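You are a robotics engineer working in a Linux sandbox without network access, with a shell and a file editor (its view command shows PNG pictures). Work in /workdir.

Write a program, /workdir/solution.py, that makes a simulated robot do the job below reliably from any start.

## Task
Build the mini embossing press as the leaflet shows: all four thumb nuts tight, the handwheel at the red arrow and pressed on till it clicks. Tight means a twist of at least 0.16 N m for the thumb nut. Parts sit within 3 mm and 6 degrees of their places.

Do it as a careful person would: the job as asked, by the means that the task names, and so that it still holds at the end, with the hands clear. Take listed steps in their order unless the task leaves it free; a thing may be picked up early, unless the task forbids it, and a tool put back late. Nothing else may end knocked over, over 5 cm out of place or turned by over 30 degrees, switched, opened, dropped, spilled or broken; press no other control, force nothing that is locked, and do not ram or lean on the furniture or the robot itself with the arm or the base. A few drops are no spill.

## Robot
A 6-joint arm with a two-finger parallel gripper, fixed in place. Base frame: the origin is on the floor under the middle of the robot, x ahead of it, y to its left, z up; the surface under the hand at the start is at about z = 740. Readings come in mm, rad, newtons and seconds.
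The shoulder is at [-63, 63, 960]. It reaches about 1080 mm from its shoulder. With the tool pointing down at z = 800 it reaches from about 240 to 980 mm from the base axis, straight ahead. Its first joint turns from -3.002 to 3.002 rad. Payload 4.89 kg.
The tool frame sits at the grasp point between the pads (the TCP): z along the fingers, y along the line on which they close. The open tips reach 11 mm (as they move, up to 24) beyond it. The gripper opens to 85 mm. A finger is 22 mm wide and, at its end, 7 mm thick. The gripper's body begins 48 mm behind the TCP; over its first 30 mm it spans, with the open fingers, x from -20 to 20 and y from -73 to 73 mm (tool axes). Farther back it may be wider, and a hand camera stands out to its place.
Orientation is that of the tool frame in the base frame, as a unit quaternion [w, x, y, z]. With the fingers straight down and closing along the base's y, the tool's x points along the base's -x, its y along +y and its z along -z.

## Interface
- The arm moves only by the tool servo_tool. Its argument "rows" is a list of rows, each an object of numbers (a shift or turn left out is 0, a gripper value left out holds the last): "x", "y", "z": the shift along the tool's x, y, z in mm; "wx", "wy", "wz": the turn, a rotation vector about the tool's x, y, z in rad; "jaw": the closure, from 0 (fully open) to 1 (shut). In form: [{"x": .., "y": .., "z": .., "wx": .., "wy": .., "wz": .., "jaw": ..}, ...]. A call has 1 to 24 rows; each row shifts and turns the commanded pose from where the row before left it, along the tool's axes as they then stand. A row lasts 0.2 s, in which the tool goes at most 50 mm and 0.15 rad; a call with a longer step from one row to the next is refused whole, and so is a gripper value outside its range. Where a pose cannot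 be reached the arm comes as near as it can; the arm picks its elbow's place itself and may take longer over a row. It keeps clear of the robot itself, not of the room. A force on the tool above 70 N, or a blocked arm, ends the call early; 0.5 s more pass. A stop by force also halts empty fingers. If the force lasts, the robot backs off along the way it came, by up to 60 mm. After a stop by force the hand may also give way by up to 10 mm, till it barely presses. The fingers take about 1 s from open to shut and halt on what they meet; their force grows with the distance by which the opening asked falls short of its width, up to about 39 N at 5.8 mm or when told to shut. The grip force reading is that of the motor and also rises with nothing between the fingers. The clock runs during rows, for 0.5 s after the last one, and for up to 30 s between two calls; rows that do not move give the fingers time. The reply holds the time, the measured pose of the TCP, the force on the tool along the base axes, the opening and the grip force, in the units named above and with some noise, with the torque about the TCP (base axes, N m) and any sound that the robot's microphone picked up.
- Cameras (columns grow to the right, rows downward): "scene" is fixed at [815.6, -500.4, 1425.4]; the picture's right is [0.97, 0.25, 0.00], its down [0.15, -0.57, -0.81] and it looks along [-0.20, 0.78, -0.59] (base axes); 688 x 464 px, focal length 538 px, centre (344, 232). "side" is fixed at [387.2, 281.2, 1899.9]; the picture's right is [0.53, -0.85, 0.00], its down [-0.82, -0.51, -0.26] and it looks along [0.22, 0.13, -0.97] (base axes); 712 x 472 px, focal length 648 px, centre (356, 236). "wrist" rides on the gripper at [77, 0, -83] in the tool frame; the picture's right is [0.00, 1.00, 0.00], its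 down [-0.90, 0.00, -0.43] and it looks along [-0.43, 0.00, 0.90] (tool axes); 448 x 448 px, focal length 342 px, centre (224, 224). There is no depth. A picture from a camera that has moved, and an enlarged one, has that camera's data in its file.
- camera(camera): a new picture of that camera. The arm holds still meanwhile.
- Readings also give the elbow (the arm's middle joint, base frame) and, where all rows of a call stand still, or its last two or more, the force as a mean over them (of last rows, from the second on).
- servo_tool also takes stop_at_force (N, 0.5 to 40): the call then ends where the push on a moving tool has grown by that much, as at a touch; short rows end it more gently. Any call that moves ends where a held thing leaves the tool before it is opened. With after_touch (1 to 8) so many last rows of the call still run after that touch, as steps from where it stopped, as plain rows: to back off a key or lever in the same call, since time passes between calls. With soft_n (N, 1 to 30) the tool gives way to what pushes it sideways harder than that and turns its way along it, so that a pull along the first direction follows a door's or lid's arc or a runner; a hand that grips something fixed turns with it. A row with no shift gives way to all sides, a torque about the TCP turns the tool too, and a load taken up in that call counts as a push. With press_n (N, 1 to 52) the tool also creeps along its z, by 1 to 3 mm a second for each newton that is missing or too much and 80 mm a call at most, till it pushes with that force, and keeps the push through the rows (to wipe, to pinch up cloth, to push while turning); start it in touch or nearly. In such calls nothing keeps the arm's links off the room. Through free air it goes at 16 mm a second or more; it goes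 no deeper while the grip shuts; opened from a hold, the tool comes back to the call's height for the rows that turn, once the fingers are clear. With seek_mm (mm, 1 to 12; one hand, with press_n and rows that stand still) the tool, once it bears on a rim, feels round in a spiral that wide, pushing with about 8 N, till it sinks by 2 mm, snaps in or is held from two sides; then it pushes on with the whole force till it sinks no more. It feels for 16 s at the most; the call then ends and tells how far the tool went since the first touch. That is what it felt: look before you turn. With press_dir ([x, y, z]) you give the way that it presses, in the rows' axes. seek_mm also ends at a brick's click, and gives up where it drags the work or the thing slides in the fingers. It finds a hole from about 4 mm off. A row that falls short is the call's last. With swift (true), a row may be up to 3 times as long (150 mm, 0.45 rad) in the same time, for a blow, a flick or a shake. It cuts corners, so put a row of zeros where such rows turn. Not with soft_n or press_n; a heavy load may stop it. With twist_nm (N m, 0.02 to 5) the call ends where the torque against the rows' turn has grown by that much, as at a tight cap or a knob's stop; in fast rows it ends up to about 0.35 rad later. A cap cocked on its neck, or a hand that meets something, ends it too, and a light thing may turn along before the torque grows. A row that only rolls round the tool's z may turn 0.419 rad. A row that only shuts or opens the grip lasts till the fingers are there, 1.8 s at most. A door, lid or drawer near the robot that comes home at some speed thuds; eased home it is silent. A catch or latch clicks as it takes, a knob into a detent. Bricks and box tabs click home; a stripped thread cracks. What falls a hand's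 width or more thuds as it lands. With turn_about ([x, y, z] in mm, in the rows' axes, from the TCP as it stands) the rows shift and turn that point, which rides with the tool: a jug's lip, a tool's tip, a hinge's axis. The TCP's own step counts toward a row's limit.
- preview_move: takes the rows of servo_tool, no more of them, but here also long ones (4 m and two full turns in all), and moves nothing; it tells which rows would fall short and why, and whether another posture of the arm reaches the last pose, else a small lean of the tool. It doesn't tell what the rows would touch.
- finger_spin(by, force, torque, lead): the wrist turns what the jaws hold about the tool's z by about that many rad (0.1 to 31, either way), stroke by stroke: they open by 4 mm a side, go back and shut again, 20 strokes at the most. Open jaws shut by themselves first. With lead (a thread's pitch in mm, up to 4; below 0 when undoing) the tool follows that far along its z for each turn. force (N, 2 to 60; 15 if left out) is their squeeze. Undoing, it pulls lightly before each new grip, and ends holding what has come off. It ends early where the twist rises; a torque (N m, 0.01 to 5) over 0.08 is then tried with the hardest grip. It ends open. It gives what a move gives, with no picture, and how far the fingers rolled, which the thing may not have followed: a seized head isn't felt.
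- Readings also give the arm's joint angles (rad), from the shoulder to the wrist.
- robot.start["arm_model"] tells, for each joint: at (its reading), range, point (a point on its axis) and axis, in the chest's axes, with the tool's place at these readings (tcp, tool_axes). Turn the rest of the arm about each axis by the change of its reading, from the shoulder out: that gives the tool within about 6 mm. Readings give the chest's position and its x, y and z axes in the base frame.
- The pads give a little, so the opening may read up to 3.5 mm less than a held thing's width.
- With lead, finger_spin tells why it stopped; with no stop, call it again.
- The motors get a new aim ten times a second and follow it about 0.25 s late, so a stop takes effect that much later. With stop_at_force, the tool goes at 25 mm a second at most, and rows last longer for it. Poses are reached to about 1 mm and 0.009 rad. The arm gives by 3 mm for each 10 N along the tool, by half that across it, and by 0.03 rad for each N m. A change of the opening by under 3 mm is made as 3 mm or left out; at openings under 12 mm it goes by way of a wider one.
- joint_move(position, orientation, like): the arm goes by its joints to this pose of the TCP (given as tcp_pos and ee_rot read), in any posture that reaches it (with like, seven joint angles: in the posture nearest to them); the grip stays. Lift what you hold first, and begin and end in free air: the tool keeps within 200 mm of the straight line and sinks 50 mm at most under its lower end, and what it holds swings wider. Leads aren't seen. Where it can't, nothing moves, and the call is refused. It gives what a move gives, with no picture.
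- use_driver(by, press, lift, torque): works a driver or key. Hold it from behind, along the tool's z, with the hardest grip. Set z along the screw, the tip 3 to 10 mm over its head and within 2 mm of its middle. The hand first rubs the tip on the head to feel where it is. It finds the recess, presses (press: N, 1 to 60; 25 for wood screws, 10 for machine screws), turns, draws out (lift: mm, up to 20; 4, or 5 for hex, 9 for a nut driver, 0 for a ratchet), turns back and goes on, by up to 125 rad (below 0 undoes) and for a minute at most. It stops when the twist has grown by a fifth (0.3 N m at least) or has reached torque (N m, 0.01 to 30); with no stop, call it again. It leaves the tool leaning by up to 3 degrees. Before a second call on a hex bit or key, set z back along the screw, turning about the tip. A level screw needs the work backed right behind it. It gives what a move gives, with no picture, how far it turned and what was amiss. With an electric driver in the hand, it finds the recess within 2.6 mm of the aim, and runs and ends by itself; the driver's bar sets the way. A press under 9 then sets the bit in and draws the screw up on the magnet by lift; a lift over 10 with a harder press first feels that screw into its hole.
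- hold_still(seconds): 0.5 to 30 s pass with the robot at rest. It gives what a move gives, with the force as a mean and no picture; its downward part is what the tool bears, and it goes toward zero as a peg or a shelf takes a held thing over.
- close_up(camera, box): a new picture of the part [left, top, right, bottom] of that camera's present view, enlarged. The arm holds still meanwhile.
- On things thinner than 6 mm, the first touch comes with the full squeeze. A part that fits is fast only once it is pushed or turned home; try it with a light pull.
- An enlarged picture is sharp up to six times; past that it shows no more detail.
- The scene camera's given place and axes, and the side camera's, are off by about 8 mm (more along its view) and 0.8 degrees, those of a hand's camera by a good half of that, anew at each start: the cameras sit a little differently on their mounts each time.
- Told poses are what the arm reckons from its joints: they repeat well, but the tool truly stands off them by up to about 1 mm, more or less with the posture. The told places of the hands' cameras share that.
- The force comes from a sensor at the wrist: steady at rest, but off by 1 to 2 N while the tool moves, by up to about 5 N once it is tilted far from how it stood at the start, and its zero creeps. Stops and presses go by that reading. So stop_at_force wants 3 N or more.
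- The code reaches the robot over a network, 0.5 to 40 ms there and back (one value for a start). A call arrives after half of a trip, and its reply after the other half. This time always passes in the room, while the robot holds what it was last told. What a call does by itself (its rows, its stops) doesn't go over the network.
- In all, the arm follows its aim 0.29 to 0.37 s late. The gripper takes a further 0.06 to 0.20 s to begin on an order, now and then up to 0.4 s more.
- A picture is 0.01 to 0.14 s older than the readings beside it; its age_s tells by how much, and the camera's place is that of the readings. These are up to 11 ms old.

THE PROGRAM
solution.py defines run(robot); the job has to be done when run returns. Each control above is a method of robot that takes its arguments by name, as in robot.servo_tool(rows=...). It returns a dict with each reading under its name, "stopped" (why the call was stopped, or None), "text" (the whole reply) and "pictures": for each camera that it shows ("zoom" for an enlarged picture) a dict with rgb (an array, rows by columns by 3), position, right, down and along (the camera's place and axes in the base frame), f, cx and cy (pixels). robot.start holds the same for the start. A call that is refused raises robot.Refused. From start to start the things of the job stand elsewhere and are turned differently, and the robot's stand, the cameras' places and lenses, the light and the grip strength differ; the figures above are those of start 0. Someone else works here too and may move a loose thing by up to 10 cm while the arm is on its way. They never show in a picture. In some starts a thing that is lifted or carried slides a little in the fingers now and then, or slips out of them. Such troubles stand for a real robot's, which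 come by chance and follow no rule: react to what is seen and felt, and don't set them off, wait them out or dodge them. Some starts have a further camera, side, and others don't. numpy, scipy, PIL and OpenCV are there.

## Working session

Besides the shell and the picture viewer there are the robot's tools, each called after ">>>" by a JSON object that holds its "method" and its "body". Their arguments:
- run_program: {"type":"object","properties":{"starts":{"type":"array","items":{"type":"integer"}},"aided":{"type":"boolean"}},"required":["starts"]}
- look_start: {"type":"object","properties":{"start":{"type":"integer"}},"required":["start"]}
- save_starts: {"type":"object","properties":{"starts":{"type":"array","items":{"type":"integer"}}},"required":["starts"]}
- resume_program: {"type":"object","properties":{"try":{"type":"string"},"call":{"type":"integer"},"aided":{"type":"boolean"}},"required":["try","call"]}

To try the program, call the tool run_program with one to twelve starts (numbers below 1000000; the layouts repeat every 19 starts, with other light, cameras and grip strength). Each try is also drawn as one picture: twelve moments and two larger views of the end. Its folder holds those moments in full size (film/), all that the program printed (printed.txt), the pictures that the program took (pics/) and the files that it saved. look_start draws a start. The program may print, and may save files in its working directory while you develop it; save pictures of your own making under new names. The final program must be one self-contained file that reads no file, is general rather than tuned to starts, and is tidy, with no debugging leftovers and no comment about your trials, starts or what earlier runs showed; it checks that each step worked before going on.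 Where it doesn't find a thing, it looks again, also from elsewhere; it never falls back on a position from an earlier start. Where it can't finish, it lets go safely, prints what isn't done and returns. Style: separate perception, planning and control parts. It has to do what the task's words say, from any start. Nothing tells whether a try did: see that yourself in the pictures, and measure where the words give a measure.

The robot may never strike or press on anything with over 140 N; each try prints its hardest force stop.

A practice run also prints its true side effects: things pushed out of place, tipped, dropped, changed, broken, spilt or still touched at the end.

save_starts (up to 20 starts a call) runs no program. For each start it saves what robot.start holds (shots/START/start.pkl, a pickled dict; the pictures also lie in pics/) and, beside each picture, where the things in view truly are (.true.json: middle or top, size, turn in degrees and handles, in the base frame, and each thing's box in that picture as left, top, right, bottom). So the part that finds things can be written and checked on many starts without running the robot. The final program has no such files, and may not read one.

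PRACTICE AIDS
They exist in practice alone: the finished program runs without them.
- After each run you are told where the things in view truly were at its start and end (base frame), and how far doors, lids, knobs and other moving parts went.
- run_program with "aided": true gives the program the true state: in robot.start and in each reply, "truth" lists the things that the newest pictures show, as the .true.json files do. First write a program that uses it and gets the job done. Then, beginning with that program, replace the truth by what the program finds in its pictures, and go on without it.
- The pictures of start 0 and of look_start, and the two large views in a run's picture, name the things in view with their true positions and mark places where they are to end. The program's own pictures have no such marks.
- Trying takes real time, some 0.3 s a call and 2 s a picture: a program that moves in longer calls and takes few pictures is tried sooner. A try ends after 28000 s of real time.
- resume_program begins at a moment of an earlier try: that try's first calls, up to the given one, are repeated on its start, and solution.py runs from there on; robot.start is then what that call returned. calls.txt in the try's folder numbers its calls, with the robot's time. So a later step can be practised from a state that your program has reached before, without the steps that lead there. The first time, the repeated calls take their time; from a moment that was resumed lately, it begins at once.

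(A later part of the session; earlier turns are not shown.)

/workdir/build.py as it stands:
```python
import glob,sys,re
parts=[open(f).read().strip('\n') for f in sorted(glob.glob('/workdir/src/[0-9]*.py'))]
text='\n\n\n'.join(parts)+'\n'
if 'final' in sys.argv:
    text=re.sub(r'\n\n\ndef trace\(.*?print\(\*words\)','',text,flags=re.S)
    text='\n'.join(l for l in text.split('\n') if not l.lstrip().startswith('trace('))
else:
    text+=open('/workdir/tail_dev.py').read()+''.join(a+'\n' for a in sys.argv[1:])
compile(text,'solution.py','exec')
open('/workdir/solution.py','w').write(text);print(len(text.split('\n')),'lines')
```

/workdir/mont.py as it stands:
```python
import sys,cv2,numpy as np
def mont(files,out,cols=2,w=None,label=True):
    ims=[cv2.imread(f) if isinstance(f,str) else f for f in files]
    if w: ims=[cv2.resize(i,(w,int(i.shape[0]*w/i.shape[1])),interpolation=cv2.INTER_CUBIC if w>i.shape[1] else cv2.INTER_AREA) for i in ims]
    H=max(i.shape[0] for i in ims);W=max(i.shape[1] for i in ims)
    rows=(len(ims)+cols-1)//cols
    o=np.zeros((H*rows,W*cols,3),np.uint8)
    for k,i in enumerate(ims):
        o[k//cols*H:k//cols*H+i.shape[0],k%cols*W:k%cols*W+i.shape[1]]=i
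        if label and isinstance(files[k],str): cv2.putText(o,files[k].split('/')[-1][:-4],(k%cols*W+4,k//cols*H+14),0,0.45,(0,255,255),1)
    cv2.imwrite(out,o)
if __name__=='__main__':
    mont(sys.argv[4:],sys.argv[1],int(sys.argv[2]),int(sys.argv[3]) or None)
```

```bash
cd /workdir && cat src/42_plan.py
```

```text
@dataclass
class Grasp:
    """A part's pose in the tool frame, with its width there."""
    hold: np.ndarray
    width: float
    cost: float = 0.0


@dataclass
class Pick:
    thing: Thing
    grasp: Grasp
    opening: float
    cost: float

    @property
    def tool(self):
        return self.thing.pose @ inv(self.grasp.hold)


@dataclass
class Plan:
    """A pick and where the part then goes: a pose in the base's axes if it is fitted, else one on the table."""
    pick: Pick
    goal: np.ndarray
    fitted: bool
    cost: float = 0.0


def grasps_of(grips):
    result = []
    for grip in grips:
        for lean, side in itertools.product(grip.leans, (1, -1)):
            z = about(grip.across, lean) @ -Z
            tool = frame(np.column_stack([np.cross(side * grip.across, z), side * grip.across, z]),
                         grip.anchor + z * (grip.depth - tip_reach(grip.width)))
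            result.append(Grasp(inv(tool), grip.width, grip.cost))
    return result


def tilt_of(tool):
    return np.degrees(np.arccos(np.clip(-tool[2, 2], -1, 1)))


def way_out(tool):
    """The direction in which open fingers leave a part: as nearly up as their faces allow."""
    return unit(Z - tool[2, 1] * tool[:3, 1])


def resting(shape, turn, place, ground):
    """The pose of a shape that stands on the ground with its middle over the place."""
    return frame(turn, np.r_[place[:2] - (turn @ shape.middle)[:2], ground - (shape.hull @ turn[2]).min()])


class Planner:
    """Chooses grasps, places, viewpoints and routes that the arm can reach and that keep clear of everything."""

    AMPLE = 20.0

    def __init__(self, kinematics, world, mount):
        self.kinematics, self.world, self.mount = kinematics, world, mount

    def room_for(self, points, things):
        """The least distance, up to an ample one, between the points and the site or the things."""
        least = min(self.AMPLE, self.world.site.clearance(points).min())
        for thing in things if least > 0 else []:
            near = points[points[:, 2] < apply(thing.pose, thing.shape.hull)[:, 2].max() + least]
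            near = near[np.square(near - thing.centre).sum(1) < (thing.shape.radius + least) ** 2]
            if len(near):
                least = min(least, thing.shape.solid.distance(apply(inv(thing.pose), near)).min())
        return least

    def clearance(self, tools, opening, things, load=None, slack=1.0):
        """How clear the hand, the arm and a load stay at these poses; negative if one is out of reach."""
        if not all(self.kinematics.reaches(tool, slack) for tool in tools):
            return -1.0
        skin, least = hand_shape(round(opening)).skin, self.AMPLE
        groups = [(skin[skin[:, 2] > -30], 0), (skin[skin[:, 2] <= -30], 2.5)]
        for points, margin in groups + ([(apply(load.pose, load.shape.skin), 0)] if load else []):
            if least > 0:
                least = min(least, self.room_for(np.concatenate([apply(tool, points) for tool in tools]), things) - margin)
        if least > 0:
            least = min(least, self.room_for(np.concatenate([self.kinematics.undersides(tool) for tool in tools]), things))
        return least

    def others(self, *excluded):
        return [thing for thing in self.world.things if thing not in excluded]

    # Routes

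    def leg(self, start, end, stride):
        """Poses along the straight line, turning as the joints would."""
        first, last = self.kinematics.joints(start), self.kinematics.joints(end)
        run = end[:3, 3] - start[:3, 3]
        for count in itertools.count(int(norm(run) / stride) + 1):
            poses = [frame(self.kinematics.orientation(first + (last - first) * t), start[:3, 3] + run * t)
                     for t in np.linspace(0, 1, count + 1)]
            if max(norm(step_between(a, b)[3:]) for a, b in zip(poses, poses[1:])) < 8:
                return poses[1:]

    def raised(self, tool, height):
        """The pose lifted to that height, and drawn towards the robot as far as its reach demands."""
        tool = shifted(tool, max(0.0, height - tool[2, 3]) * Z)
        inward = -towards(heading_of(tool[:3, 3] - self.kinematics.origin))
        candidates = (shifted(tool, distance * inward) for distance in range(0, 240, 12))
        return next((pose for pose in candidates if self.kinematics.reaches(pose, 0.5)), None)

    def route(self, start, end, opening, load=None):
        """Legs up, across and down, no higher than need be; None if there are none."""
        things = self.world.things
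        at_ends = min(self.clearance([pose], opening, things, load, 0) for pose in (start, end))
        heights = max(start[2, 3], end[2, 3]) + np.array([0, 25, 50, 80, 120, 170, 230, 300])
        for needed, height in itertools.product((14, 5), [0, *heights]):
            corners = [start, self.raised(start, height), self.raised(end, height), end] if height else [start, end]
            if any(corner is None for corner in corners):
                continue
            legs = [(a, b) for a, b in zip(corners, corners[1:]) if norm(step_between(a, b)) > 0.05]
            if all(self.clearance(self.leg(a, b, 16), opening, things, load, 0) >=
                   (needed if (a is corners[1] and b is corners[-2]) else max(min(needed, at_ends - 1), -0.5 if at_ends <= 0 else 0.1))
                   for a, b in legs) and (height or at_ends >= needed):
                return legs
        return None

    # Viewpoints

    def viewing(self, target, distance, turn):
        """The tool pose that has the target in the part of the picture that the fingers leave free."""
        sight = turn @ self.mount[:3, :3] @ about(X, 8) @ Z
        return frame(turn, target - distance * sight - turn @ self.mount[:3, 3])

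    def viewpoints(self, target, distance, start, count, opening=FULL_OPENING, apart=26):
        """Tool poses near the start that look at the target from different sides."""
        outward, here = heading_of(target - self.kinematics.origin), self.kinematics.joints(start)
        rated = []
        for heading, pitch, roll in itertools.product(range(0, 360, 45), (15, 0, -15, -30), (0, -15, 15, -30, 30)):
            tool = self.viewing(target, distance, pointing_down(outward + heading, pitch) @ about(X, roll))
            if self.kinematics.reaches(tool):
                sight = unit(target - apply(tool, self.mount[:3, 3]))
                slant = np.degrees(np.arccos(-sight[2]))
                rated.append((abs(slant - 24) / 10 + tilt_of(tool) / 25 + abs(self.kinematics.joints(tool) - here)[5], tool, sight))
        chosen = []
        for _, tool, sight in sorted(rated, key=lambda entry: entry[0]):
            if len(chosen) < count and all(sight @ other < np.cos(np.radians(apart)) for _, other in chosen):
                if self.clearance([tool], opening, self.world.things) > 15:
                    chosen.append((tool, sight))
        return [tool for tool, _ in chosen]

    def survey(self, shift=0.0):
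        """Tool poses high over the table that between them see all of it that is within reach."""
        site, poses = self.world.site, []
        for radius, target, azimuths in ((500, 620, range(-20, 100, 16)), (660, 850, range(76, -30, -16))):
            for azimuth in np.add(azimuths, shift):
                eye = self.kinematics.origin * [1, 1, 0] + (site.level + 430) * Z + radius * towards(azimuth)
                aim = eye + (target - radius) * towards(azimuth) - 430 * Z
                pitch = np.degrees(np.arcsin(-self.mount[0, 2]) - np.arctan2(target - radius, 430)) - 8
                tool = self.viewing(aim, norm(aim - eye), pointing_down(azimuth, pitch))
                in_room = site.grid.read(site.indoors, np.array([tool[:3, 3], eye, aim])) > [150, 90, 0]
                if in_room.all() and self.clearance([tool], FULL_OPENING, []) > 10:
                    poses.append(tool)
        return poses

    def calibration(self):
        """Tool poses that see the base from two heights, turned and tilted all ways."""
        target, poses = apply(self.world.press.pose, 40 * Z), []
        outward = heading_of(target - self.kinematics.origin)
        for heading, pitch, distance in ((-150, 0, 360), (-100, 25, 270), (-60, -20, 360), (-20, 0, 250), (0, -25, 330), (20, 20, 380),
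                                         (60, -15, 260), (100, 25, 370), (150, 0, 260), (150, 25, 330), (90, 0, 300), (0, 5, 300)):
            options = [self.viewing(target, distance, pointing_down(outward + heading, pitch + change)) for change in (0, 12, -12, 24)]
            poses += [tool for tool in options if self.clearance([tool], FULL_OPENING, self.world.things) > 15][:1]
        return poses

    # Picking and placing

    def pick(self, thing, grasp, things):
        """The pick with the opening that keeps the fingers clearest, or None."""
        tool = thing.pose @ inv(grasp.hold)
        if tilt_of(tool) > 62 or abs(tool[2, 1]) > 0.7:
            return None
        own, shut = thing.shape.solid, hand_shape(round(grasp.width + 3)).skin
        if own.distance(apply(inv(grasp.hold), shut)).min() < 0.3 or self.clearance([tool], grasp.width, things) < 1.5:
            return None
        tools = [shifted(tool, back * way_out(tool)) for back in (0, 14, 30, 55)]
        openings = {min(grasp.width + 2 * gap, FULL_OPENING) for gap in ((9, 6, 4) if thing.kind is not BASE else (6,))}
        room, opening = max((self.clearance(tools, opening, things + [thing]), opening) for opening in openings)
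        return Pick(thing, grasp, opening, grasp.cost + (tilt_of(tool) / 25) ** 2 + 6 / room) if room > 1.5 else None

    def picks(self, thing, things=None):
        things = self.others(thing) if things is None else things
        if thing.kind in (LONG, IDLE):
            thing.pose = spun_towards(thing.pose, X, about(Z, heading_of(thing.pose[:, 0])))
        picks = (self.pick(thing, grasp, things) for grasp in grasps_of(thing.kind.grips))
        return sorted(filter(None, picks), key=lambda pick: pick.cost)

    def free_places(self, kind):
        taken = [thing.pose[:3, 3] for thing in self.world.fitted if thing.kind is kind]
        return [place for place in kind.seat.places if all(norm(place - other) > 20 for other in taken)]

    def fitting(self, kind, grasp, things, press=None):
        """The cost and the goal, in the base's axes, of the best way to fit a part held so; or None."""
        seat, options, press = kind.seat, [], press or self.world.press
        for place, turn in itertools.product(self.free_places(kind), seat.turns or kind.alike):
            tool = press.pose @ frame(turn, place + seat.let_go * seat.way) @ inv(grasp.hold)
            if tilt_of(tool) < (61 if kind is WHEEL else 5 if kind is NUT else 32) and self.kinematics.reaches(tool, 2):
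                way = press.pose[:3, :3] @ seat.way
                tools = [shifted(tool, back * way) for back in (0, 12, seat.looked_at, seat.looked_at + 25)]
                room = self.clearance(tools, min(grasp.width + 7, FULL_OPENING), things + [press])
                if kind is WHEEL:
                    wheels = np.concatenate([apply(pose @ grasp.hold, kind.shape.skin) for pose in tools])
                    room = min(room, self.room_for(wheels, things) - 1)
                if room > 0.8:
                    joints = self.kinematics.joints(tool)
                    options.append(((tilt_of(tool) / 15) ** 2 + 3 / room + 0.1 * joints[5] ** 2, frame(turn, place)))
        return min(options, key=lambda option: option[0], default=None)

    def direct(self, picks, things):
        """The best plan that takes a part straight to its place, or None."""
        best = None
        for pick in picks:
            if best and pick.cost > best.cost:
                break
            option = self.fitting(pick.thing.kind, pick.grasp, things)
            if option and (best is None or pick.cost + option[0] < best.cost):
                best = Plan(pick, option[1], True, pick.cost + option[0])
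        return best

    def open_ground(self, things, bare=False):
        """For each cell, how far it is to the nearest thing, edge of a mat or uneven ground."""
        site = self.world.site
        free = site.even & (cv2.morphologyEx(site.heights, cv2.MORPH_GRADIENT, np.ones((3, 3), np.uint8)) == 0)
        for thing in things:
            free &= ~site.grid.filled(apply(thing.pose, thing.shape.hull))
        return depth_in(free & (site.heights == site.level) if bare else free)

    def spots(self, shape, near, things):
        """Free spots for a part that are easy to reach, nearest first."""
        site = self.world.site
        places, room = site.grid.places[::14, ::14].reshape(-1, 2), self.open_ground(things)[::14, ::14].ravel()
        radius = norm(places - self.kinematics.origin[:2], axis=1)
        cost = norm(places - near[:2], axis=1) + 4 * np.maximum(shape.radius + 45 - room, 0) + 2 * np.maximum(radius - 780, 0)
        fine = (room > shape.radius + 6) & (radius > 420) & (radius < 860)
        return places[fine][np.argsort(cost[fine])]

    def putting_down(self, thing, grasp, up, spots, things, then_fit):
        """A pose on one of the spots in which a part held so can be left with that side up; or None."""
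        rest, outward = upright(up), heading_of(thing.centre - self.kinematics.origin)
        if tilt_of(frame(rest) @ inv(grasp.hold)) > 60 or abs((rest @ grasp.hold[1, :3])[2]) > 0.45:
            return None
        facing = heading_of(rest @ grasp.hold[1, :3]) - 90
        for spot, heading in itertools.product(spots, (0, 45, -45, 90, -90, 135, -135, 180)):
            pose = resting(thing.shape, about(Z, outward + heading - facing) @ rest, spot, self.world.site.ground(spot))
            tool = pose @ inv(grasp.hold)
            if self.clearance([tool], grasp.width, [], slack=2) < 1.5:
                continue
            tools = [shifted(tool, back * way_out(tool)) for back in (0, 25, 60)]
            if self.clearance(tools, min(grasp.width + 10, FULL_OPENING), things) > 1.5:
                if not then_fit or self.direct(self.picks(Thing(thing.kind, pose), things), [t for t in things if t is not self.world.press]):
                    return pose
                then_fit -= 1
                if not then_fit:
                    break
        return None

    def ups_of(self, thing):
        """How far the part is from upright, and the ways it may rest, each with that same measure, best first."""
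        def askew(up):
            return np.degrees(np.arccos(np.clip(max((turn @ up)[2] for turn in thing.kind.alike), -1, 1)))

        ups = np.unique(np.round([turn @ up for up in thing.kind.ups for turn in thing.kind.alike], 6) + 0.0, axis=0)
        return askew(thing.pose[2, :3]), sorted(((askew(up), unit(up)) for up in ups), key=lambda pair: pair[0])

    def indirect(self, picks, aside=None):
        """A plan that leaves a part easier to take than it is now, or else aside from a point; or None."""
        if not picks:
            return None
        thing = picks[0].thing
        things, (now, ups) = self.others(thing), self.ups_of(thing)
        spots = self.spots(thing.shape, thing.centre, things)
        if aside is not None:
            spots = spots[norm(spots - aside[:2], axis=1) > 150]
        for askew, up in ups:
            if askew < 1 or askew < now - 40 or aside is not None:
                leans = [pick.cost + (tilt_of(frame(upright(up)) @ inv(pick.grasp.hold)) / 25) ** 2 for pick in picks]
                for index in np.argsort(leans)[:8]:
                    pose = self.putting_down(thing, picks[index].grasp, up, spots[:10], things, 3 * (askew < 1 and aside is None))
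                    if pose is not None:
                        return Plan(picks[index], pose, False, leans[index] + 10)
        return None

    def plan(self, thing):
        """The next move for this part: to its place, to a better rest, or that of a neighbour out of its way."""
        picks = self.picks(thing)
        plan = self.direct(picks, self.others(thing, self.world.press)) or self.indirect(picks)
        neighbours = self.others(thing, self.world.press)
        for point in (thing.centre, self.world.press.centre):
            for other in sorted(neighbours, key=lambda other: norm(other.centre - point))[:3] if not plan else []:
                rest = self.others(thing, other, self.world.press)
                freed = self.picks(thing, rest + [self.world.press])
                if not plan and (len(freed) > len(picks) or self.direct(freed, rest)):
                    plan = self.indirect(self.picks(other), point)
        return plan

    # The base's own place

    def suits(self, pose):
        """Whether the hand can work on all four posts and press the wheel on with the base at this pose."""
        press = Thing(BASE, pose, self.world.press.shape)
        over_posts = [frame(pointing_down(heading_of(post - self.kinematics.origin) + turn), post)
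                      for post in apply(pose, POSTS + 140 * Z) for turn in (-135, -45, 45, 135)]
        wheel = apply(pose, [(x, y, 0) for x in (90, 115, 140, 165) for y in (-22, 22)])
        site = self.world.site
        return ((site.ground(wheel) == site.level).all() and self.clearance(over_posts, 40, [], slack=3) > 10 and
                any(self.fitting(WHEEL, grasp, [], press) for grasp in grasps_of(WHEEL.grips[3:4])))

    def press_move(self, grips):
        """A plan that sets the base down where it suits, moving it as little as can be; or None."""
        press, site, loose = self.world.press, self.world.site, self.world.loose
        picks = list(filter(None, (self.pick(press, grasp, loose) for grasp in grasps_of(grips))))
        room, rated = self.open_ground(loose, bare=True), []
        rim = np.array([(85 * x, 75 * y, 0) for x in np.linspace(-1, 1, 9) for y in np.linspace(-1, 1, 9)])
        shifts = np.array([(x, y, 0) for x in range(-180, 181, 12) for y in range(-180, 181, 12)], float)
        for angle in range(-180, 180, 10):
            turned = nudged(press.pose, np.array([0, 0, 0, 0, 0, angle]))
            least = site.grid.read(room, apply(turned, rim) + shifts[:, None]).min(1)
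            costs = norm(shifts, axis=1) + abs(angle) / 2 + 4 * np.maximum(30 - least, 0)
            rated += [(costs[k], shifted(turned, shifts[k])) for k in np.flatnonzero(least > 8)]
        for cost, pose in sorted(rated, key=lambda pair: pair[0])[:4000]:
            if self.suits(pose) and all(self.suits(nudged(pose, np.array([0, 0, 0, 0, 0, a]))) for a in (-5, 5)):
                for pick in sorted(picks, key=lambda pick: pick.cost):
                    if self.pick(Thing(BASE, pose, press.shape), pick.grasp, loose):
                        return Plan(pick, pose, False, cost)
        return None
```

```bash
cd /workdir && cat src/60_job.py
```

```text
class Builder:
    """The skills of the job: going places, looking, picking, fitting and letting go."""

    def __init__(self, robot):
        self.arm, self.world = Arm(robot), World()
        self.eyes = Eyes(robot, self.arm)
        self.planner = Planner(Kinematics(robot.start), self.world, self.eyes.mount)
        self.load, self.grasp = None, None

    def go(self, goal, stride=45.0):
        legs = self.planner.route(self.arm.aim, goal, self.arm.width, self.load)
        if legs is None:
            raise Setback("no free route")
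        for start, end in legs:
            if not self.arm.follow(self.planner.leg(start, end, stride), 2 * (end is goal)):
                raise Setback("the arm was stopped on its way")
        self.arm.trust_reading()

    def views_from(self, tools, look=None):
        views = []
        for tool in tools:
            try:
                self.go(tool)
                views.append((look or self.eyes.look)())
            except Setback as setback:
                trace("  viewpoint skipped:", setback)
        return views

    # Getting to know the table

    def survey(self, shift=0.0):
        self.arm.grip(FULL_OPENING)
        views = self.views_from(self.planner.survey(shift))
        if len(views) < 3:
            raise Setback("too few views of the table")
        return views

    def calibrate(self):
        """Measures the hand camera's mounting, the base's pose and the table's height."""
        press, sightings = self.world.press, []
        for tool in self.planner.calibration():
            for view in self.views_from([tool], lambda: self.eyes.look_closely(apply(press.pose, 50 * Z), 135)):
                spread = 1.0 if len(sightings) < 5 else 0.4
                fit = locate(press, [view], [], spread * np.array([8, 8, 8, 1, 1, 2]))
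                fit = refine(press.shape, fit.pose, [view], np.diag([9.0, 9, 9, 3, 3, 3]), reaches=(1.0, 0.7, 0.7))
                trace("  sighting", np.round(step_between(press.pose, fit.pose), 1), round(fit.support, 2), level=2)
                if fit.support > 0.6:
                    sightings.append((view, inv(view.pose) @ fit.pose, fit.covariance))
                    press.pose = calibrate(sightings, self.eyes.calibration)
        if len(sightings) < 6:
            raise Setback("the base was not seen well enough")
        press.pose = turned_to_mark(press, [view for view, _, _ in sightings])
        trace("calibrated", len(sightings), np.round(step_between(frame(), self.eyes.calibration.error), 2), np.round(press.pose[:3, 3], 1), round(heading_of(press.pose[:, 0]), 1))

    def explore(self, shift):
        """Maps the table, calibrates the camera on the base, and finds the parts."""
        world = self.world
        world.site = Site(self.eyes.overview(), [], TABLE_HEIGHT)
        views = self.survey(shift)
        self.eyes.calibration.cast = colour_cast([{"rgb": view.rgb} for view in views])
        world.site = Site(views, [], TABLE_HEIGHT)
        if not world.find_press(views, *world.site.extent):
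            raise Setback("the base is not in sight")
        self.calibrate()
        world.site = Site(views, world.things, world.press.pose[2, 3])
        world.update(views, *world.site.extent)
        world.site = Site(views, world.things, world.site.level)
        trace("found", len(world.loose), "missing", [kind.name for kind in world.missing()])

    def inspect(self, centre, reach=130, distance=235, count=2, ground=None, forget=None):
        """Looks at a place from several sides and updates what is known there."""
        self.arm.grip(FULL_OPENING) if self.arm.width < 80 else None
        tools = self.planner.viewpoints(centre, distance, self.arm.aim, count)
        views = self.views_from(tools or self.planner.viewpoints(centre, distance + 110, self.arm.aim, count))
        self.world.loose = [thing for thing in self.world.loose if thing is not forget or not views]
        self.world.update(views, centre, reach, ground)

    def seek(self, kind, near, effort):
        """Looks for a part that is not where it was: around a place, on the press, then all over the table."""
        world = self.world
        searches = [lambda: self.inspect(near, 260, 380, 3)] if near is not None else []
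        searches += [lambda: self.search_press(), lambda: world.update(self.survey(5.0 * (effort % 3 - 1)), *world.site.extent)]
        for search_for_it in searches:
            if not any(thing.kind is kind for thing in world.loose):
                search_for_it()

    def search_press(self):
        press = self.world.press
        self.arm.grip(FULL_OPENING)
        views = self.views_from(self.planner.viewpoints(press.centre, 300, self.arm.aim, 3, apart=35))
        for height in range(0, 121, 20):
            self.world.update(views, press.centre, 170, press.pose[2, 3] + height + np.array([-10, 10]))

    # Picking

    def recheck(self, thing):
        """Makes sure from close by that the thing is still where it was."""
        view = self.eyes.look()
        turn = min(5, 120 / thing.shape.radius)
        tilt = 0.05 if thing.kind is BASE else turn
        fit = locate(thing, [view], self.world.things, (1.5, 1.5, 1, tilt, tilt, turn))
        moved = step_between(thing.pose, fit.pose)
        trace("  recheck", np.round(moved, 1), round(fit.support, 2))
        if fit.support < 0.4 or norm(moved[:3]) > 4:
            raise Setback(f"the {thing.kind.name} is not where it was")
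        thing.pose = fit.pose if thing.kind.axis is None or thing.kind.axis is Z else spun_towards(fit.pose, X, thing.pose)

    def pick(self, pick):
        arm, thing, way = self.arm, pick.thing, way_out(pick.tool)
        self.go(shifted(pick.tool, 55 * way))
        arm.grip(pick.opening)
        try:
            self.recheck(thing)
            if not arm.line(pick.tool, 4.5, stop_at_force=5):
                raise Setback(f"the fingers met something on the way to the {thing.kind.name}")
            self.recheck(thing)
            arm.grip(0)
            trace("  width", arm.width, "of", pick.grasp.width)
            if not -4 < arm.width - pick.grasp.width < 1.5:
                arm.grip(pick.opening)
                raise Setback(f"the {thing.kind.name} is not between the pads")
        except Setback:
            arm.line(shifted(arm.aim, 55 * way))
            raise
        self.grasp, self.load = pick.grasp, Thing(thing.kind, pick.grasp.hold, thing.shape)
        self.world.loose = self.planner.others(thing, self.world.press)
        if thing.kind is not BASE:
            arm.line(shifted(arm.aim, 8 * way), 2.5, settle=0)
            arm.line(shifted(arm.aim, 42 * way), 12)
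            self.measure_load(self.eyes.look())

    def measure_load(self, view):
        """Finds how the part lies in the fingers now."""
        load, kind = self.load, self.load.kind
        if self.arm.width < self.grasp.width - 5:
            raise Setback(f"the {kind.name} is no longer in the fingers")
        held = Thing(kind, view.tool @ load.pose, load.shape)
        for doubt in ((1.5, 0.5, 1.5, 1, 3, 1), (6, 1, 6, 3, 18, 3)):
            fit = locate(held, [view], self.world.things, doubt, view.tool[:3, :3])
            if fit.support > 0.55:
                break
        hold = inv(view.tool) @ fit.pose
        hold = hold if kind.axis is None else spun_towards(hold, kind.axis, load.pose)
        trace("  hold", np.round(step_between(load.pose, hold), 2), round(fit.support, 2))
        if fit.support < 0.4:
            raise Setback(f"the {kind.name} is not seen in the fingers")
        load.pose = hold
        return Thing(kind, fit.pose, load.shape)

    # Putting down

    def let_go(self, way, gap):
        self.load = None
        self.arm.grip(min(self.grasp.width + 2 * gap, FULL_OPENING))
        self.arm.line(shifted(self.arm.aim, 16 * way), 4, settle=0)
        self.arm.line(shifted(self.arm.aim, 40 * way), 14)

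    def put_down(self, pose):
        """Sets the held part on the table at that pose."""
        arm, load = self.arm, self.load
        self.go(shifted(pose, 30 * Z) @ inv(load.pose), 30)
        self.measure_load(self.eyes.look())
        tool = pose @ inv(load.pose)
        arm.line(shifted(tool, 10 * Z), 5)
        arm.line(shifted(tool, -3 * Z), 1.3, stop_at_force=3.5)
        self.world.loose.append(Thing(load.kind, arm.pose @ load.pose))
        self.let_go(way_out(tool), 5)

    def move_press(self, plan):
        """Lifts the base just clear of all around it and sets it down in its new place."""
        arm, world, press = self.arm, self.world, self.world.press
        self.pick(plan.pick)
        start, end = arm.aim, plan.goal @ inv(self.load.pose)
        for lift in (7, 18, 50, 85, 120):
            legs = [shifted(start, lift * Z), shifted(end, lift * Z)]
            if self.planner.clearance(self.planner.leg(*legs, 10), arm.width, world.loose, self.load, 0) > 5:
                break
        try:
            arm.line(legs[0], 3)
            poses = [legs[0]] + self.planner.leg(*legs, 10)
            arm.follow([nudged(a, step_between(a, b) * t) for a, b in zip(poses, poses[1:]) for t in (0.5, 1)])
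            arm.line(shifted(end, 5 * Z), 5)
            arm.line(shifted(end, -8 * Z), 1.3, stop_at_force=15)
        finally:
            moved = step_between(press.pose, arm.pose @ self.load.pose)
            press.pose = nudged(press.pose, moved * [1, 1, 0, 0, 0, 1])
            self.let_go(way_out(end), 6)

    # Fitting

    def align(self, goal):
        """From one picture of both the held part and the base: the tool pose that has the part at its goal."""
        view, press = self.eyes.look(), self.world.press
        held = self.measure_load(view)
        for doubt in ((1, 1, 0.5, 0.06, 0.06, 0.4), (6, 6, 0.5, 0.06, 0.06, 4)):
            fit = locate(press, [view], self.world.loose + [held], doubt)
            if fit.support > 0.55:
                break
        trace("  base", np.round(step_between(press.pose, fit.pose), 2), round(fit.support, 2))
        if fit.support < 0.4:
            raise Setback("the base is not where it was")
        press.pose = frame(about(Z, heading_of(fit.pose[:, 0])), fit.pose[:3, 3])
        tool = fit.pose @ goal @ inv(self.load.pose)
        if not self.planner.kinematics.reaches(tool, 0) or norm(step_between(self.grasp.hold, self.load.pose)[3:]) > 25:
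            raise Setback(f"the {held.kind.name} has shifted too far in the fingers")
        return tool

    def slide(self, tool, way, seat, force):
        """Pushes along the way till the force or the seat stops it; returns how far from the seat it is."""
        arm = self.arm
        start, end = (arm.aim[:3, 3] - tool[:3, 3]) @ way, seat.let_go - (0 if seat.way is Z and 0 < seat.let_go < 7 else 2.5)
        distances = [start]
        while distances[-1] > end + 0.6:
            distances.append(distances[-1] - (3.0 if end + 9 < distances[-1] < seat.meets - 17 else 1.25))
        arm.follow([shifted(tool, distance * way) for distance in distances[1:]], stop_at_force=force)
        return (arm.pose[:3, 3] - tool[:3, 3]) @ way - seat.let_go

    def insert(self, goal):
        """Brings the held part to its goal on the base."""
        arm, kind, seat = self.arm, self.load.kind, self.load.kind.seat
        way = self.world.press.pose[:3, :3] @ seat.way
        self.go(shifted(self.world.press.pose @ goal @ inv(self.load.pose), (seat.looked_at + 25) * way), 32)
        tool = self.align(goal)
        for _ in range(3):
            arm.line(shifted(tool, seat.looked_at * way), 6)
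            arm.trust_reading()
            before, tool = tool, self.align(goal)
            if norm(step_between(before, tool)) < 1.5:
                break
        sideways = np.linalg.svd(way[None])[2][1:]
        distance, free_force = seat.meets + 4, arm.force
        for attempt, offset in enumerate([(0, 0), (0, 0), (1, 0), (-1, 0), (0, 1), (0, -1), (1, 1), (-1, -1), (1, -1), (-1, 1)]):
            aim = shifted(tool, 0.6 * np.array(offset) @ sideways)
            arm.hone(shifted(aim, distance * way), way)
            arm.sounds.clear()
            short = self.slide(aim, way, seat, 13 if kind is WHEEL else 6)
            trace("  slide", attempt, "short", round(short, 1), "force", np.round(arm.force - free_force, 1), "off", np.round(step_between(aim, arm.pose), 2), arm.sounds)
            if short < 1.5:
                return
            distance = seat.let_go + short + 3
            arm.line(shifted(arm.aim, 3 * way), 1.4)
            tool = self.align(goal)
        arm.line(shifted(arm.aim, (seat.looked_at + 10 - distance) * way), 3)
        raise Setback(f"the {kind.name} does not go on")

    def tighten(self, post):
        """Runs the nut on that post down till it is tight."""
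        arm = self.arm
        arm.grip(self.grasp.width + 8)
        self.load = None
        arm.hone(frame(pointing_down(heading_of(-arm.aim[:, 0])), np.r_[post[:2], arm.pose[2, 3] + 0.3]), Z)
        for _ in range(5):
            report = arm.spin(by=15, force=15, torque=0.25, lead=1.25)
            trace("  spin", arm.reading.get("fingers rolled"), round(arm.pose[2, 3], 1), arm.reading["stopped"], report[-150:].replace("\n", " "))
            if "twist" in str(arm.reading["stopped"]):
                return True
        return False

    def sits(self, kind, goal):
        """Looks whether a part sits at its goal; returns its pose in the base's axes, or None."""
        world = self.world
        views = [self.eyes.look()]
        for more in (True, False):
            part = Thing(kind, world.press.pose @ goal)
            world.loose.append(part)
            world.confirm(world.press, views)
            world.loose.remove(part)
            part.pose = world.press.pose @ goal
            fit = locate(part, views, world.things, (1.5, 1.5, 1.5, 1.5, 1.5, 8 if kind is NUT else 1.5))
            pose = inv(world.press.pose) @ fit.pose
            miss = step_between(goal, pose if kind.axis is None else spun_towards(pose, kind.axis, goal))
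            trace("  sits", np.round(miss, 1), round(fit.support, 2))
            if fit.support > 0.45 and norm(miss[:3]) < 2.2 and abs(miss[:3] @ kind.seat.way) < 1.5 and norm(miss[3:]) < 4:
                return pose
            if more:
                self.arm.grip(FULL_OPENING)
                views = self.views_from(self.planner.viewpoints(part.centre, 220, self.arm.aim, 2))
        return None

    def fit(self, goal):
        kind, world = self.load.kind, self.world
        self.insert(goal)
        tight = kind is not NUT or self.tighten((world.press.pose @ goal)[:3, 3])
        way = world.press.pose[:3, :3] @ kind.seat.way
        self.let_go(way, 7 if kind is NUT else 3.5)
        pose = self.sits(kind, goal)
        if pose is None or not tight:
            raise Setback(f"the {kind.name} does not sit as it should")
        world.fit_on(kind, pose)


# ======================================================================================
# The job
# ======================================================================================

def get_ready(builder):
    for shift in (0.0, 8.0, -5.0):
        try:
            return builder.explore(shift)
        except Setback as setback:
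            print(f"Looking again: {setback}.")
    raise Setback("the table could not be made out")


def make_room_for_wheel(builder, grips):
    """Turns and shifts the base if the hand could not press the wheel on where it stands."""
    world, planner = builder.world, builder.planner
    if not planner.suits(world.press.pose):
        builder.inspect(world.press.centre, 220, 330)
        plan = planner.press_move(grips)
        if plan is None:
            raise Setback("there is no better place for the base")
        trace("moving the base by", np.round(step_between(world.press.pose, plan.goal)))
        try:
            builder.move_press(plan)
        finally:
            builder.inspect(world.press.centre, 220, 330)


def advance(builder, kind, attempt, last_seen):
    """Makes one move towards fitting a part of this kind."""
    world, planner = builder.world, builder.planner
    if not any(thing.kind is kind for thing in world.loose):
        builder.seek(kind, last_seen, attempt)
    candidates = [thing for thing in world.loose if thing.kind is kind]
    if not candidates:
        raise Setback(f"no {kind.name} is in sight")
    thing = min(candidates, key=lambda thing: norm(thing.centre - world.press.centre) + 100 * bool(attempt % 2) * np.cos(thing.centre[0]))
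    for _ in range(3):
        centre, name = thing.centre, thing.kind
        lowest = apply(thing.pose, thing.shape.hull)[:, 2].min()
        builder.inspect(centre, forget=thing, ground=(world.ground[0], max(world.ground[1], lowest)))
        near = [other for other in world.loose if other.kind is name and norm(other.centre - centre) < 130]
        if not near:
            raise Lost(f"the {name.name} is not where it was", centre)
        thing = min(near, key=lambda other: norm(other.centre - centre))
        plan = planner.plan(thing) if thing.kind is kind else planner.indirect(planner.picks(thing), centre)
        if plan is None:
            raise Setback(f"there is no way to take the {thing.kind.name}")
        if plan.pick.thing is thing:
            break
        thing = plan.pick.thing
    trace(thing.kind.name, np.round(thing.centre), np.round(thing.pose[2, :3], 2), "tilt", round(tilt_of(plan.pick.tool)), "w", plan.pick.grasp.width, round(plan.pick.opening), "cost", round(plan.cost, 1), "fit" if plan.fitted else "put", np.round(plan.goal[:3, 3]))
    builder.pick(plan.pick)
    builder.fit(plan.goal) if plan.fitted else builder.put_down(plan.goal)


class Lost(Setback):
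    def __init__(self, text, place):
        super().__init__(text)
        self.place = place


def recover(builder):
    """After a setback: puts down what the hand still holds. Returns where a lost part should be looked for."""
    arm, load, planner = builder.arm, builder.load, builder.planner
    place = np.r_[arm.pose[:2, 3], builder.world.site.level]
    if load is not None and arm.width > builder.grasp.width - 5:
        held, things = Thing(load.kind, arm.pose @ load.pose), builder.world.things
        spots = planner.spots(load.shape, held.centre, things)[:25]
        for _, up in planner.ups_of(held)[1]:
            pose = planner.putting_down(held, Grasp(load.pose, builder.grasp.width), up, spots, things, 0)
            if pose is not None:
                builder.put_down(pose)
                return pose[:3, 3]
    builder.load = None
    arm.line(planner.raised(arm.aim, builder.world.site.level + 200))
    return place


def build(builder):
    world = builder.world
    get_ready(builder)
    if globals().get("STOP_AFTER") == "explore":
        return
    make_room_for_wheel(builder, BASE.grips)
    for kind in ORDER:
        setbacks, last_seen = 0, None
        while builder.planner.free_places(kind):
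            try:
                advance(builder, kind, setbacks, last_seen)
            except Setback as setback:
                print(f"Setback: {setback}.")
                setbacks += 1
                last_seen = recover(builder)
                last_seen = getattr(setback, "place", last_seen)
                if setbacks > 5:
                    raise Setback(f"the {kind.name} could not be fitted")
        trace("==", kind.name, "done at", builder.arm.reading["clock"])


def run(robot):
    builder = Builder(robot)
    try:
        build(builder)
        print("The press is built.")
    except Setback as setback:
        print(f"Stopped: {setback}.")
```

```bash
cd /workdir && cat tail_dev.py dev.py t13.py; ls runs
```

```text
# ---- development only ----
TRACE = 1
_run = run
class _Recorder:
    def __init__(self, robot):
        self.robot, self.start, self.log = robot, robot.start, []
        self.Refused = robot.Refused
    def __getattr__(self, name):
        def call(**kw):
            reply = getattr(self.robot, name)(**kw)
            keep = dict(reply)
            keep["pictures"] = {k: dict(p, rgb=cv2.imencode(".png", np.ascontiguousarray(p["rgb"]))[1]) for k, p in reply.get("pictures", {}).items()}
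            self.log.append((name, kw, keep))
            return reply
        return call
def trace(*words, level=1):
    if TRACE >= level:
        print(f"[{len(_REC.log)}]" if "_REC" in globals() else "", *words, flush=True)
def run(robot):
    import pickle, time, traceback
    global _REC
    np.set_printoptions(suppress=True, linewidth=170)
    _REC = _Recorder(robot); t0 = time.time(); c0 = time.process_time()
    try:
        _run(_REC)
    except Exception:
        print(traceback.format_exc()[-1200:])
    finally:
        pickle.dump(dict(start=dict(robot.start), log=_REC.log), open("log.pkl", "wb"))
        print("real s", round(time.time() - t0), "cpu", round(time.process_time() - c0), "calls", len(_REC.log), "pictures", sum(n in ("camera", "close_up") for n, _, _ in _REC.log))
import glob,pickle,time,sys,os
os.environ.setdefault('OMP_NUM_THREADS','1');os.environ.setdefault('OPENBLAS_NUM_THREADS','1')
for _f in sorted(glob.glob('/workdir/src/[0-9]*.py')): exec(compile(open(_f).read(),_f,'exec'))
from mont import mont
np.set_printoptions(precision=2,suppress=True,linewidth=170)
def load(run):
    d=pickle.load(open(glob.glob(f'/workdir/runs/{run}*/log.pkl')[0],'rb'))
    return d['log'] if isinstance(d,dict) else d
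def draw(view,lines,up=2,res=None,text=None):
    im=cv2.resize(np.clip(view.rgb,0,255).astype(np.uint8)[...,::-1],None,fx=up,fy=up,interpolation=cv2.INTER_CUBIC)
    for k,l in enumerate(lines):
        for i,p in enumerate(l.pixels):
            col=(0,255,0) if l.rim[i] else (255,200,0)
            if res is not None and not (abs(res[k][0][i])<1 and res[k][1][i]>0.3): col=(0,0,255)
            cv2.circle(im,tuple(int(v) for v in np.round(((p+.5)*up-.5)*16)),12,col,-1,cv2.LINE_AA,4)
    if text: cv2.putText(im,text,(4,14),0,0.5,(0,255,255),1)
    return im
def site_image(site,things=(),box=(50,-350,1400,1050)):
    h=site.heights-site.level
    im=np.dstack([np.clip(60+h*.7,0,255),np.where(h>4,110,170)*site.even+40,np.where(site.area,160,40)]).astype(np.uint8)
    im[site.indoors<5]=(0,0,0)
    for t in things:
        for c in t.shape.corners:
            cv2.polylines(im,[cv2.convexHull(np.round(site.grid.cells(apply(t.pose,c))).astype(np.int32))],True,(255,255,255),1)
    a,b=site.grid.cells(box[:2]).astype(int),site.grid.cells(box[2:]).astype(int)
    return np.ascontiguousarray(im[a[1]:b[1],a[0]:b[0]][::-1])
class End(BaseException): pass
class Replay:
    """Feeds back the replies of a recorded try."""
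    Refused=RuntimeError
    def __init__(self,run,upto=None):
        d=pickle.load(open(glob.glob(f'/workdir/runs/{run}/log.pkl')[0],'rb'));self.start,self.log=d['start'],d['log'];self.i=0;self.upto=upto or len(self.log)
    def reply(self,i):
        r=dict(self.log[i][2]);r['pictures']={k:dict(p,rgb=cv2.imdecode(p['rgb'],1)) for k,p in r['pictures'].items()};return r
    def __getattr__(self,name):
        def call(**kw):
            while self.i<self.upto and self.log[self.i][0]!=name and name in('camera','close_up'): 
                if self.log[self.i][0] in('camera','close_up'): raise End('diverged at %d'%self.i)
                self.owner.arm.reading=self.log[self.i][2];self.i+=1
            if self.i>=self.upto: raise End('end')
            if self.log[self.i][0]!=name:
                return next(r for n,_,r in self.log[:self.i][::-1] if 'tcp_pos' in r)
            self.i+=1;return self.reply(self.i-1)
        return call
    def views(self,cal,idx=None):
        mount=inv(Arm(self).pose)@camera_pose(self.start['pictures']['wrist']);w=self.start['width'];out={}
        for i,(n,k,r) in enumerate(self.log):
            w=r.get('width',w)
            if r['pictures'] and n in('camera','close_up') and (idx is None or i in idx):
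                p=list(self.reply(i)['pictures'].values())[0];out[i]=View(p,cal,camera_pose(p)@inv(mount),w)
        return out
def replay(run,upto=None,level=1):
    global TRACE
    TRACE=level;r=Replay(run,upto);b=Builder(r);r.owner=b
    try: build(b)
    except (End,Setback) as e: print('replay over:',e,r.i)
    return b,r
def bgr(v): return np.clip(v.rgb,0,255).astype(np.uint8)[...,::-1].copy()
from dev import *
import dev,re
dev.STOP_AFTER='explore'
def truth(n):
    seen={}
    for f in glob.glob(f'shots/{n%19}/pics/*true.json'):
        for t in __import__('json').load(open(f))['things']: seen[t['name'],tuple(t['centre'])]=t
    return list(seen.values())
def compare(w,n):
    T=truth(n)
    for t in w.things:
        k=min(T,key=lambda k:norm(t.centre-k['centre']));d=t.centre-k['centre'];tilt=np.degrees(np.arccos(abs(t.pose[2,2])))
        if t.kind is not WHEEL and (norm(d)>2.5 or t.kind.name not in k['name'] or (abs(tilt-k['tilt'])>5 or t.pose[2,2]<-.5 and t.kind is not DOUBLE) and t.kind.axis is not X):
            print('  ',t.kind.name,np.round(t.centre),t.pose[2,:3],'|',k['name'],np.round(d),k.get('tilt'))
if __name__=='__main__':
  ims=[]
  for run in sys.argv[2:]:
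    t0=time.time();b,r=replay(run,None,int(sys.argv[1]));print(run,round(time.time()-t0));compare(b.world,int(run.split('start')[1]));ims.append(site_image(b.world.site,b.world.things))
  mont(ims,'v/a.png',4,480)
002_start0
003_start0
004_start0
005_start0
006_start0
007_start0
008_start0
009_start0
010_start0
011_start0
012_start0
013_start0
014_start0
015_start0
016_start0
017_start0
017_start13
018_start2
018_start9
```

```bash
cd /workdir && python build.py 'STOP_AFTER="explore"'
```

```text
2044 lines
```

>>> {"method": "run_program", "body": {"starts": [2,4]}}

```text
start 2: the program ran to its end; ended at 60 s after 47 calls; force stops 0; side effects: none; picture: runs/019_start2/film.png
truly, at the start (base frame, mm): press base middle [758.0, 346.0, 801.0], turned -119.0 degrees; foot bearing middle [492.0, 334.0, 765.0], turned 164.0 degrees; foot bearing middle [616.0, 469.0, 765.0], turned 60.0 degrees; double bearing middle [367.0, 356.0, 765.0], turned 96.0 degrees; double bearing middle [528.0, 488.0, 765.0], turned -45.0 degrees; bearing cap middle [451.0, 468.0, 757.0], turned -52.0 degrees; bearing cap middle [441.0, 576.0, 757.0], turned -136.0 degrees; long drive roller middle [774.0, -25.0, 763.0], turned 45.0 degrees; short idle roller middle [803.0, 26.0, 763.0], turned 45.0 degrees; feed table middle [891.0, 198.0, 779.0], turned -45.0 degrees; feed table middle [1026.0, 112.0, 779.0], turned -172.0 degrees; handle plate middle [827.0, 106.0, 776.0], turned -45.0 degrees; thumb nut middle [328.0, 455.0, 755.0], turned -135.0 degrees; thumb nut middle [356.0, 523.0, 755.0], turned -17.0 degrees; thumb nut middle [404.0, 548.0, 755.0], turned 103.0 degrees; thumb nut middle [557.0, 660.0, 747.0], turned 80.0 degrees
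truly, at the end (base frame, mm): press base middle [758.0, 346.0, 801.0], turned -119.0 degrees; foot bearing middle [492.0, 334.0, 765.0], turned 164.0 degrees; foot bearing middle [616.0, 469.0, 765.0], turned 60.0 degrees; double bearing middle [367.0, 356.0, 765.0], turned 96.0 degrees; double bearing middle [528.0, 488.0, 765.0], turned -45.0 degrees; bearing cap middle [451.0, 468.0, 757.0], turned -52.0 degrees; bearing cap middle [441.0, 576.0, 757.0], turned -136.0 degrees; long drive roller middle [774.0, -25.0, 763.0], turned 45.0 degrees; short idle roller middle [803.0, 26.0, 763.0], turned 45.0 degrees; feed table middle [891.0, 198.0, 779.0], turned -45.0 degrees; feed table middle [1026.0, 112.0, 779.0], turned -172.0 degrees; handle plate middle [827.0, 106.0, 776.0], turned -45.0 degrees; thumb nut middle [328.0, 455.0, 755.0], turned -135.0 degrees; thumb nut middle [356.0, 523.0, 755.0], turned -17.0 degrees; thumb nut middle [404.0, 548.0, 755.0], turned 103.0 degrees; thumb nut middle [557.0, 660.0, 747.0], turned 80.0 degrees
[47] calibrated 12 [-0.06 -5.88 -4.16  0.21  0.37 -0.01] [757.  347.2 738.4] -118.7
[47] found 21 missing ['handle plate']
The press is built.
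real s 55 cpu 30 calls 47 pictures 23

start 4: the program ran to its end; ended at 62 s after 49 calls; force stops 0; side effects: none; picture: runs/019_start4/film.png
truly, at the start (base frame, mm): press base middle [499.0, 425.0, 801.0], turned -44.0 degrees; foot bearing middle [261.0, 436.0, 765.0], turned -107.0 degrees; foot bearing middle [414.0, 589.0, 765.0], turned 14.0 degrees; double bearing middle [246.0, 556.0, 765.0], turned -93.0 degrees; double bearing middle [470.0, 673.0, 757.0], turned 138.0 degrees; bearing cap middle [159.0, 483.0, 756.0], turned 115.0 degrees; bearing cap middle [303.0, 646.0, 757.0], turned -43.0 degrees; long drive roller middle [572.0, 71.0, 763.0], turned 44.0 degrees; short idle roller middle [602.0, 121.0, 763.0], turned 44.0 degrees; feed table middle [665.0, 328.0, 779.0], turned 101.0 degrees; feed table middle [965.0, 316.0, 771.0], turned 83.0 degrees; handle plate middle [628.0, 201.0, 776.0], turned -46.0 degrees; thumb nut middle [128.0, 528.0, 755.0], turned 161.0 degrees; thumb nut middle [192.0, 613.0, 755.0], turned -133.0 degrees; thumb nut middle [236.0, 660.0, 755.0], turned -133.0 degrees; thumb nut middle [300.0, 724.0, 755.0], turned -159.0 degrees
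truly, at the end (base frame, mm): press base middle [499.0, 425.0, 801.0], turned -44.0 degrees; foot bearing middle [261.0, 436.0, 765.0], turned -107.0 degrees; foot bearing middle [414.0, 589.0, 765.0], turned 14.0 degrees; double bearing middle [246.0, 556.0, 765.0], turned -93.0 degrees; double bearing middle [470.0, 673.0, 757.0], turned 138.0 degrees; bearing cap middle [159.0, 483.0, 756.0], turned 115.0 degrees; bearing cap middle [303.0, 646.0, 757.0], turned -43.0 degrees; long drive roller middle [572.0, 71.0, 763.0], turned 44.0 degrees; short idle roller middle [602.0, 121.0, 763.0], turned 44.0 degrees; feed table middle [665.0, 328.0, 779.0], turned 101.0 degrees; feed table middle [965.0, 316.0, 771.0], turned 83.0 degrees; handle plate middle [628.0, 201.0, 776.0], turned -46.0 degrees; thumb nut middle [128.0, 528.0, 755.0], turned 161.0 degrees; thumb nut middle [192.0, 613.0, 755.0], turned -133.0 degrees; thumb nut middle [236.0, 660.0, 755.0], turned -133.0 degrees; thumb nut middle [300.0, 724.0, 755.0], turned -159.0 degrees
[49] calibrated 12 [ 3.44  3.9   3.55  0.23 -0.13 -0.21] [498.2 424.1 739. ] -44.2
[49] found 15 missing ['long drive roller', 'handle plate']
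The press is built.
real s 53 cpu 26 calls 49 pictures 24
```

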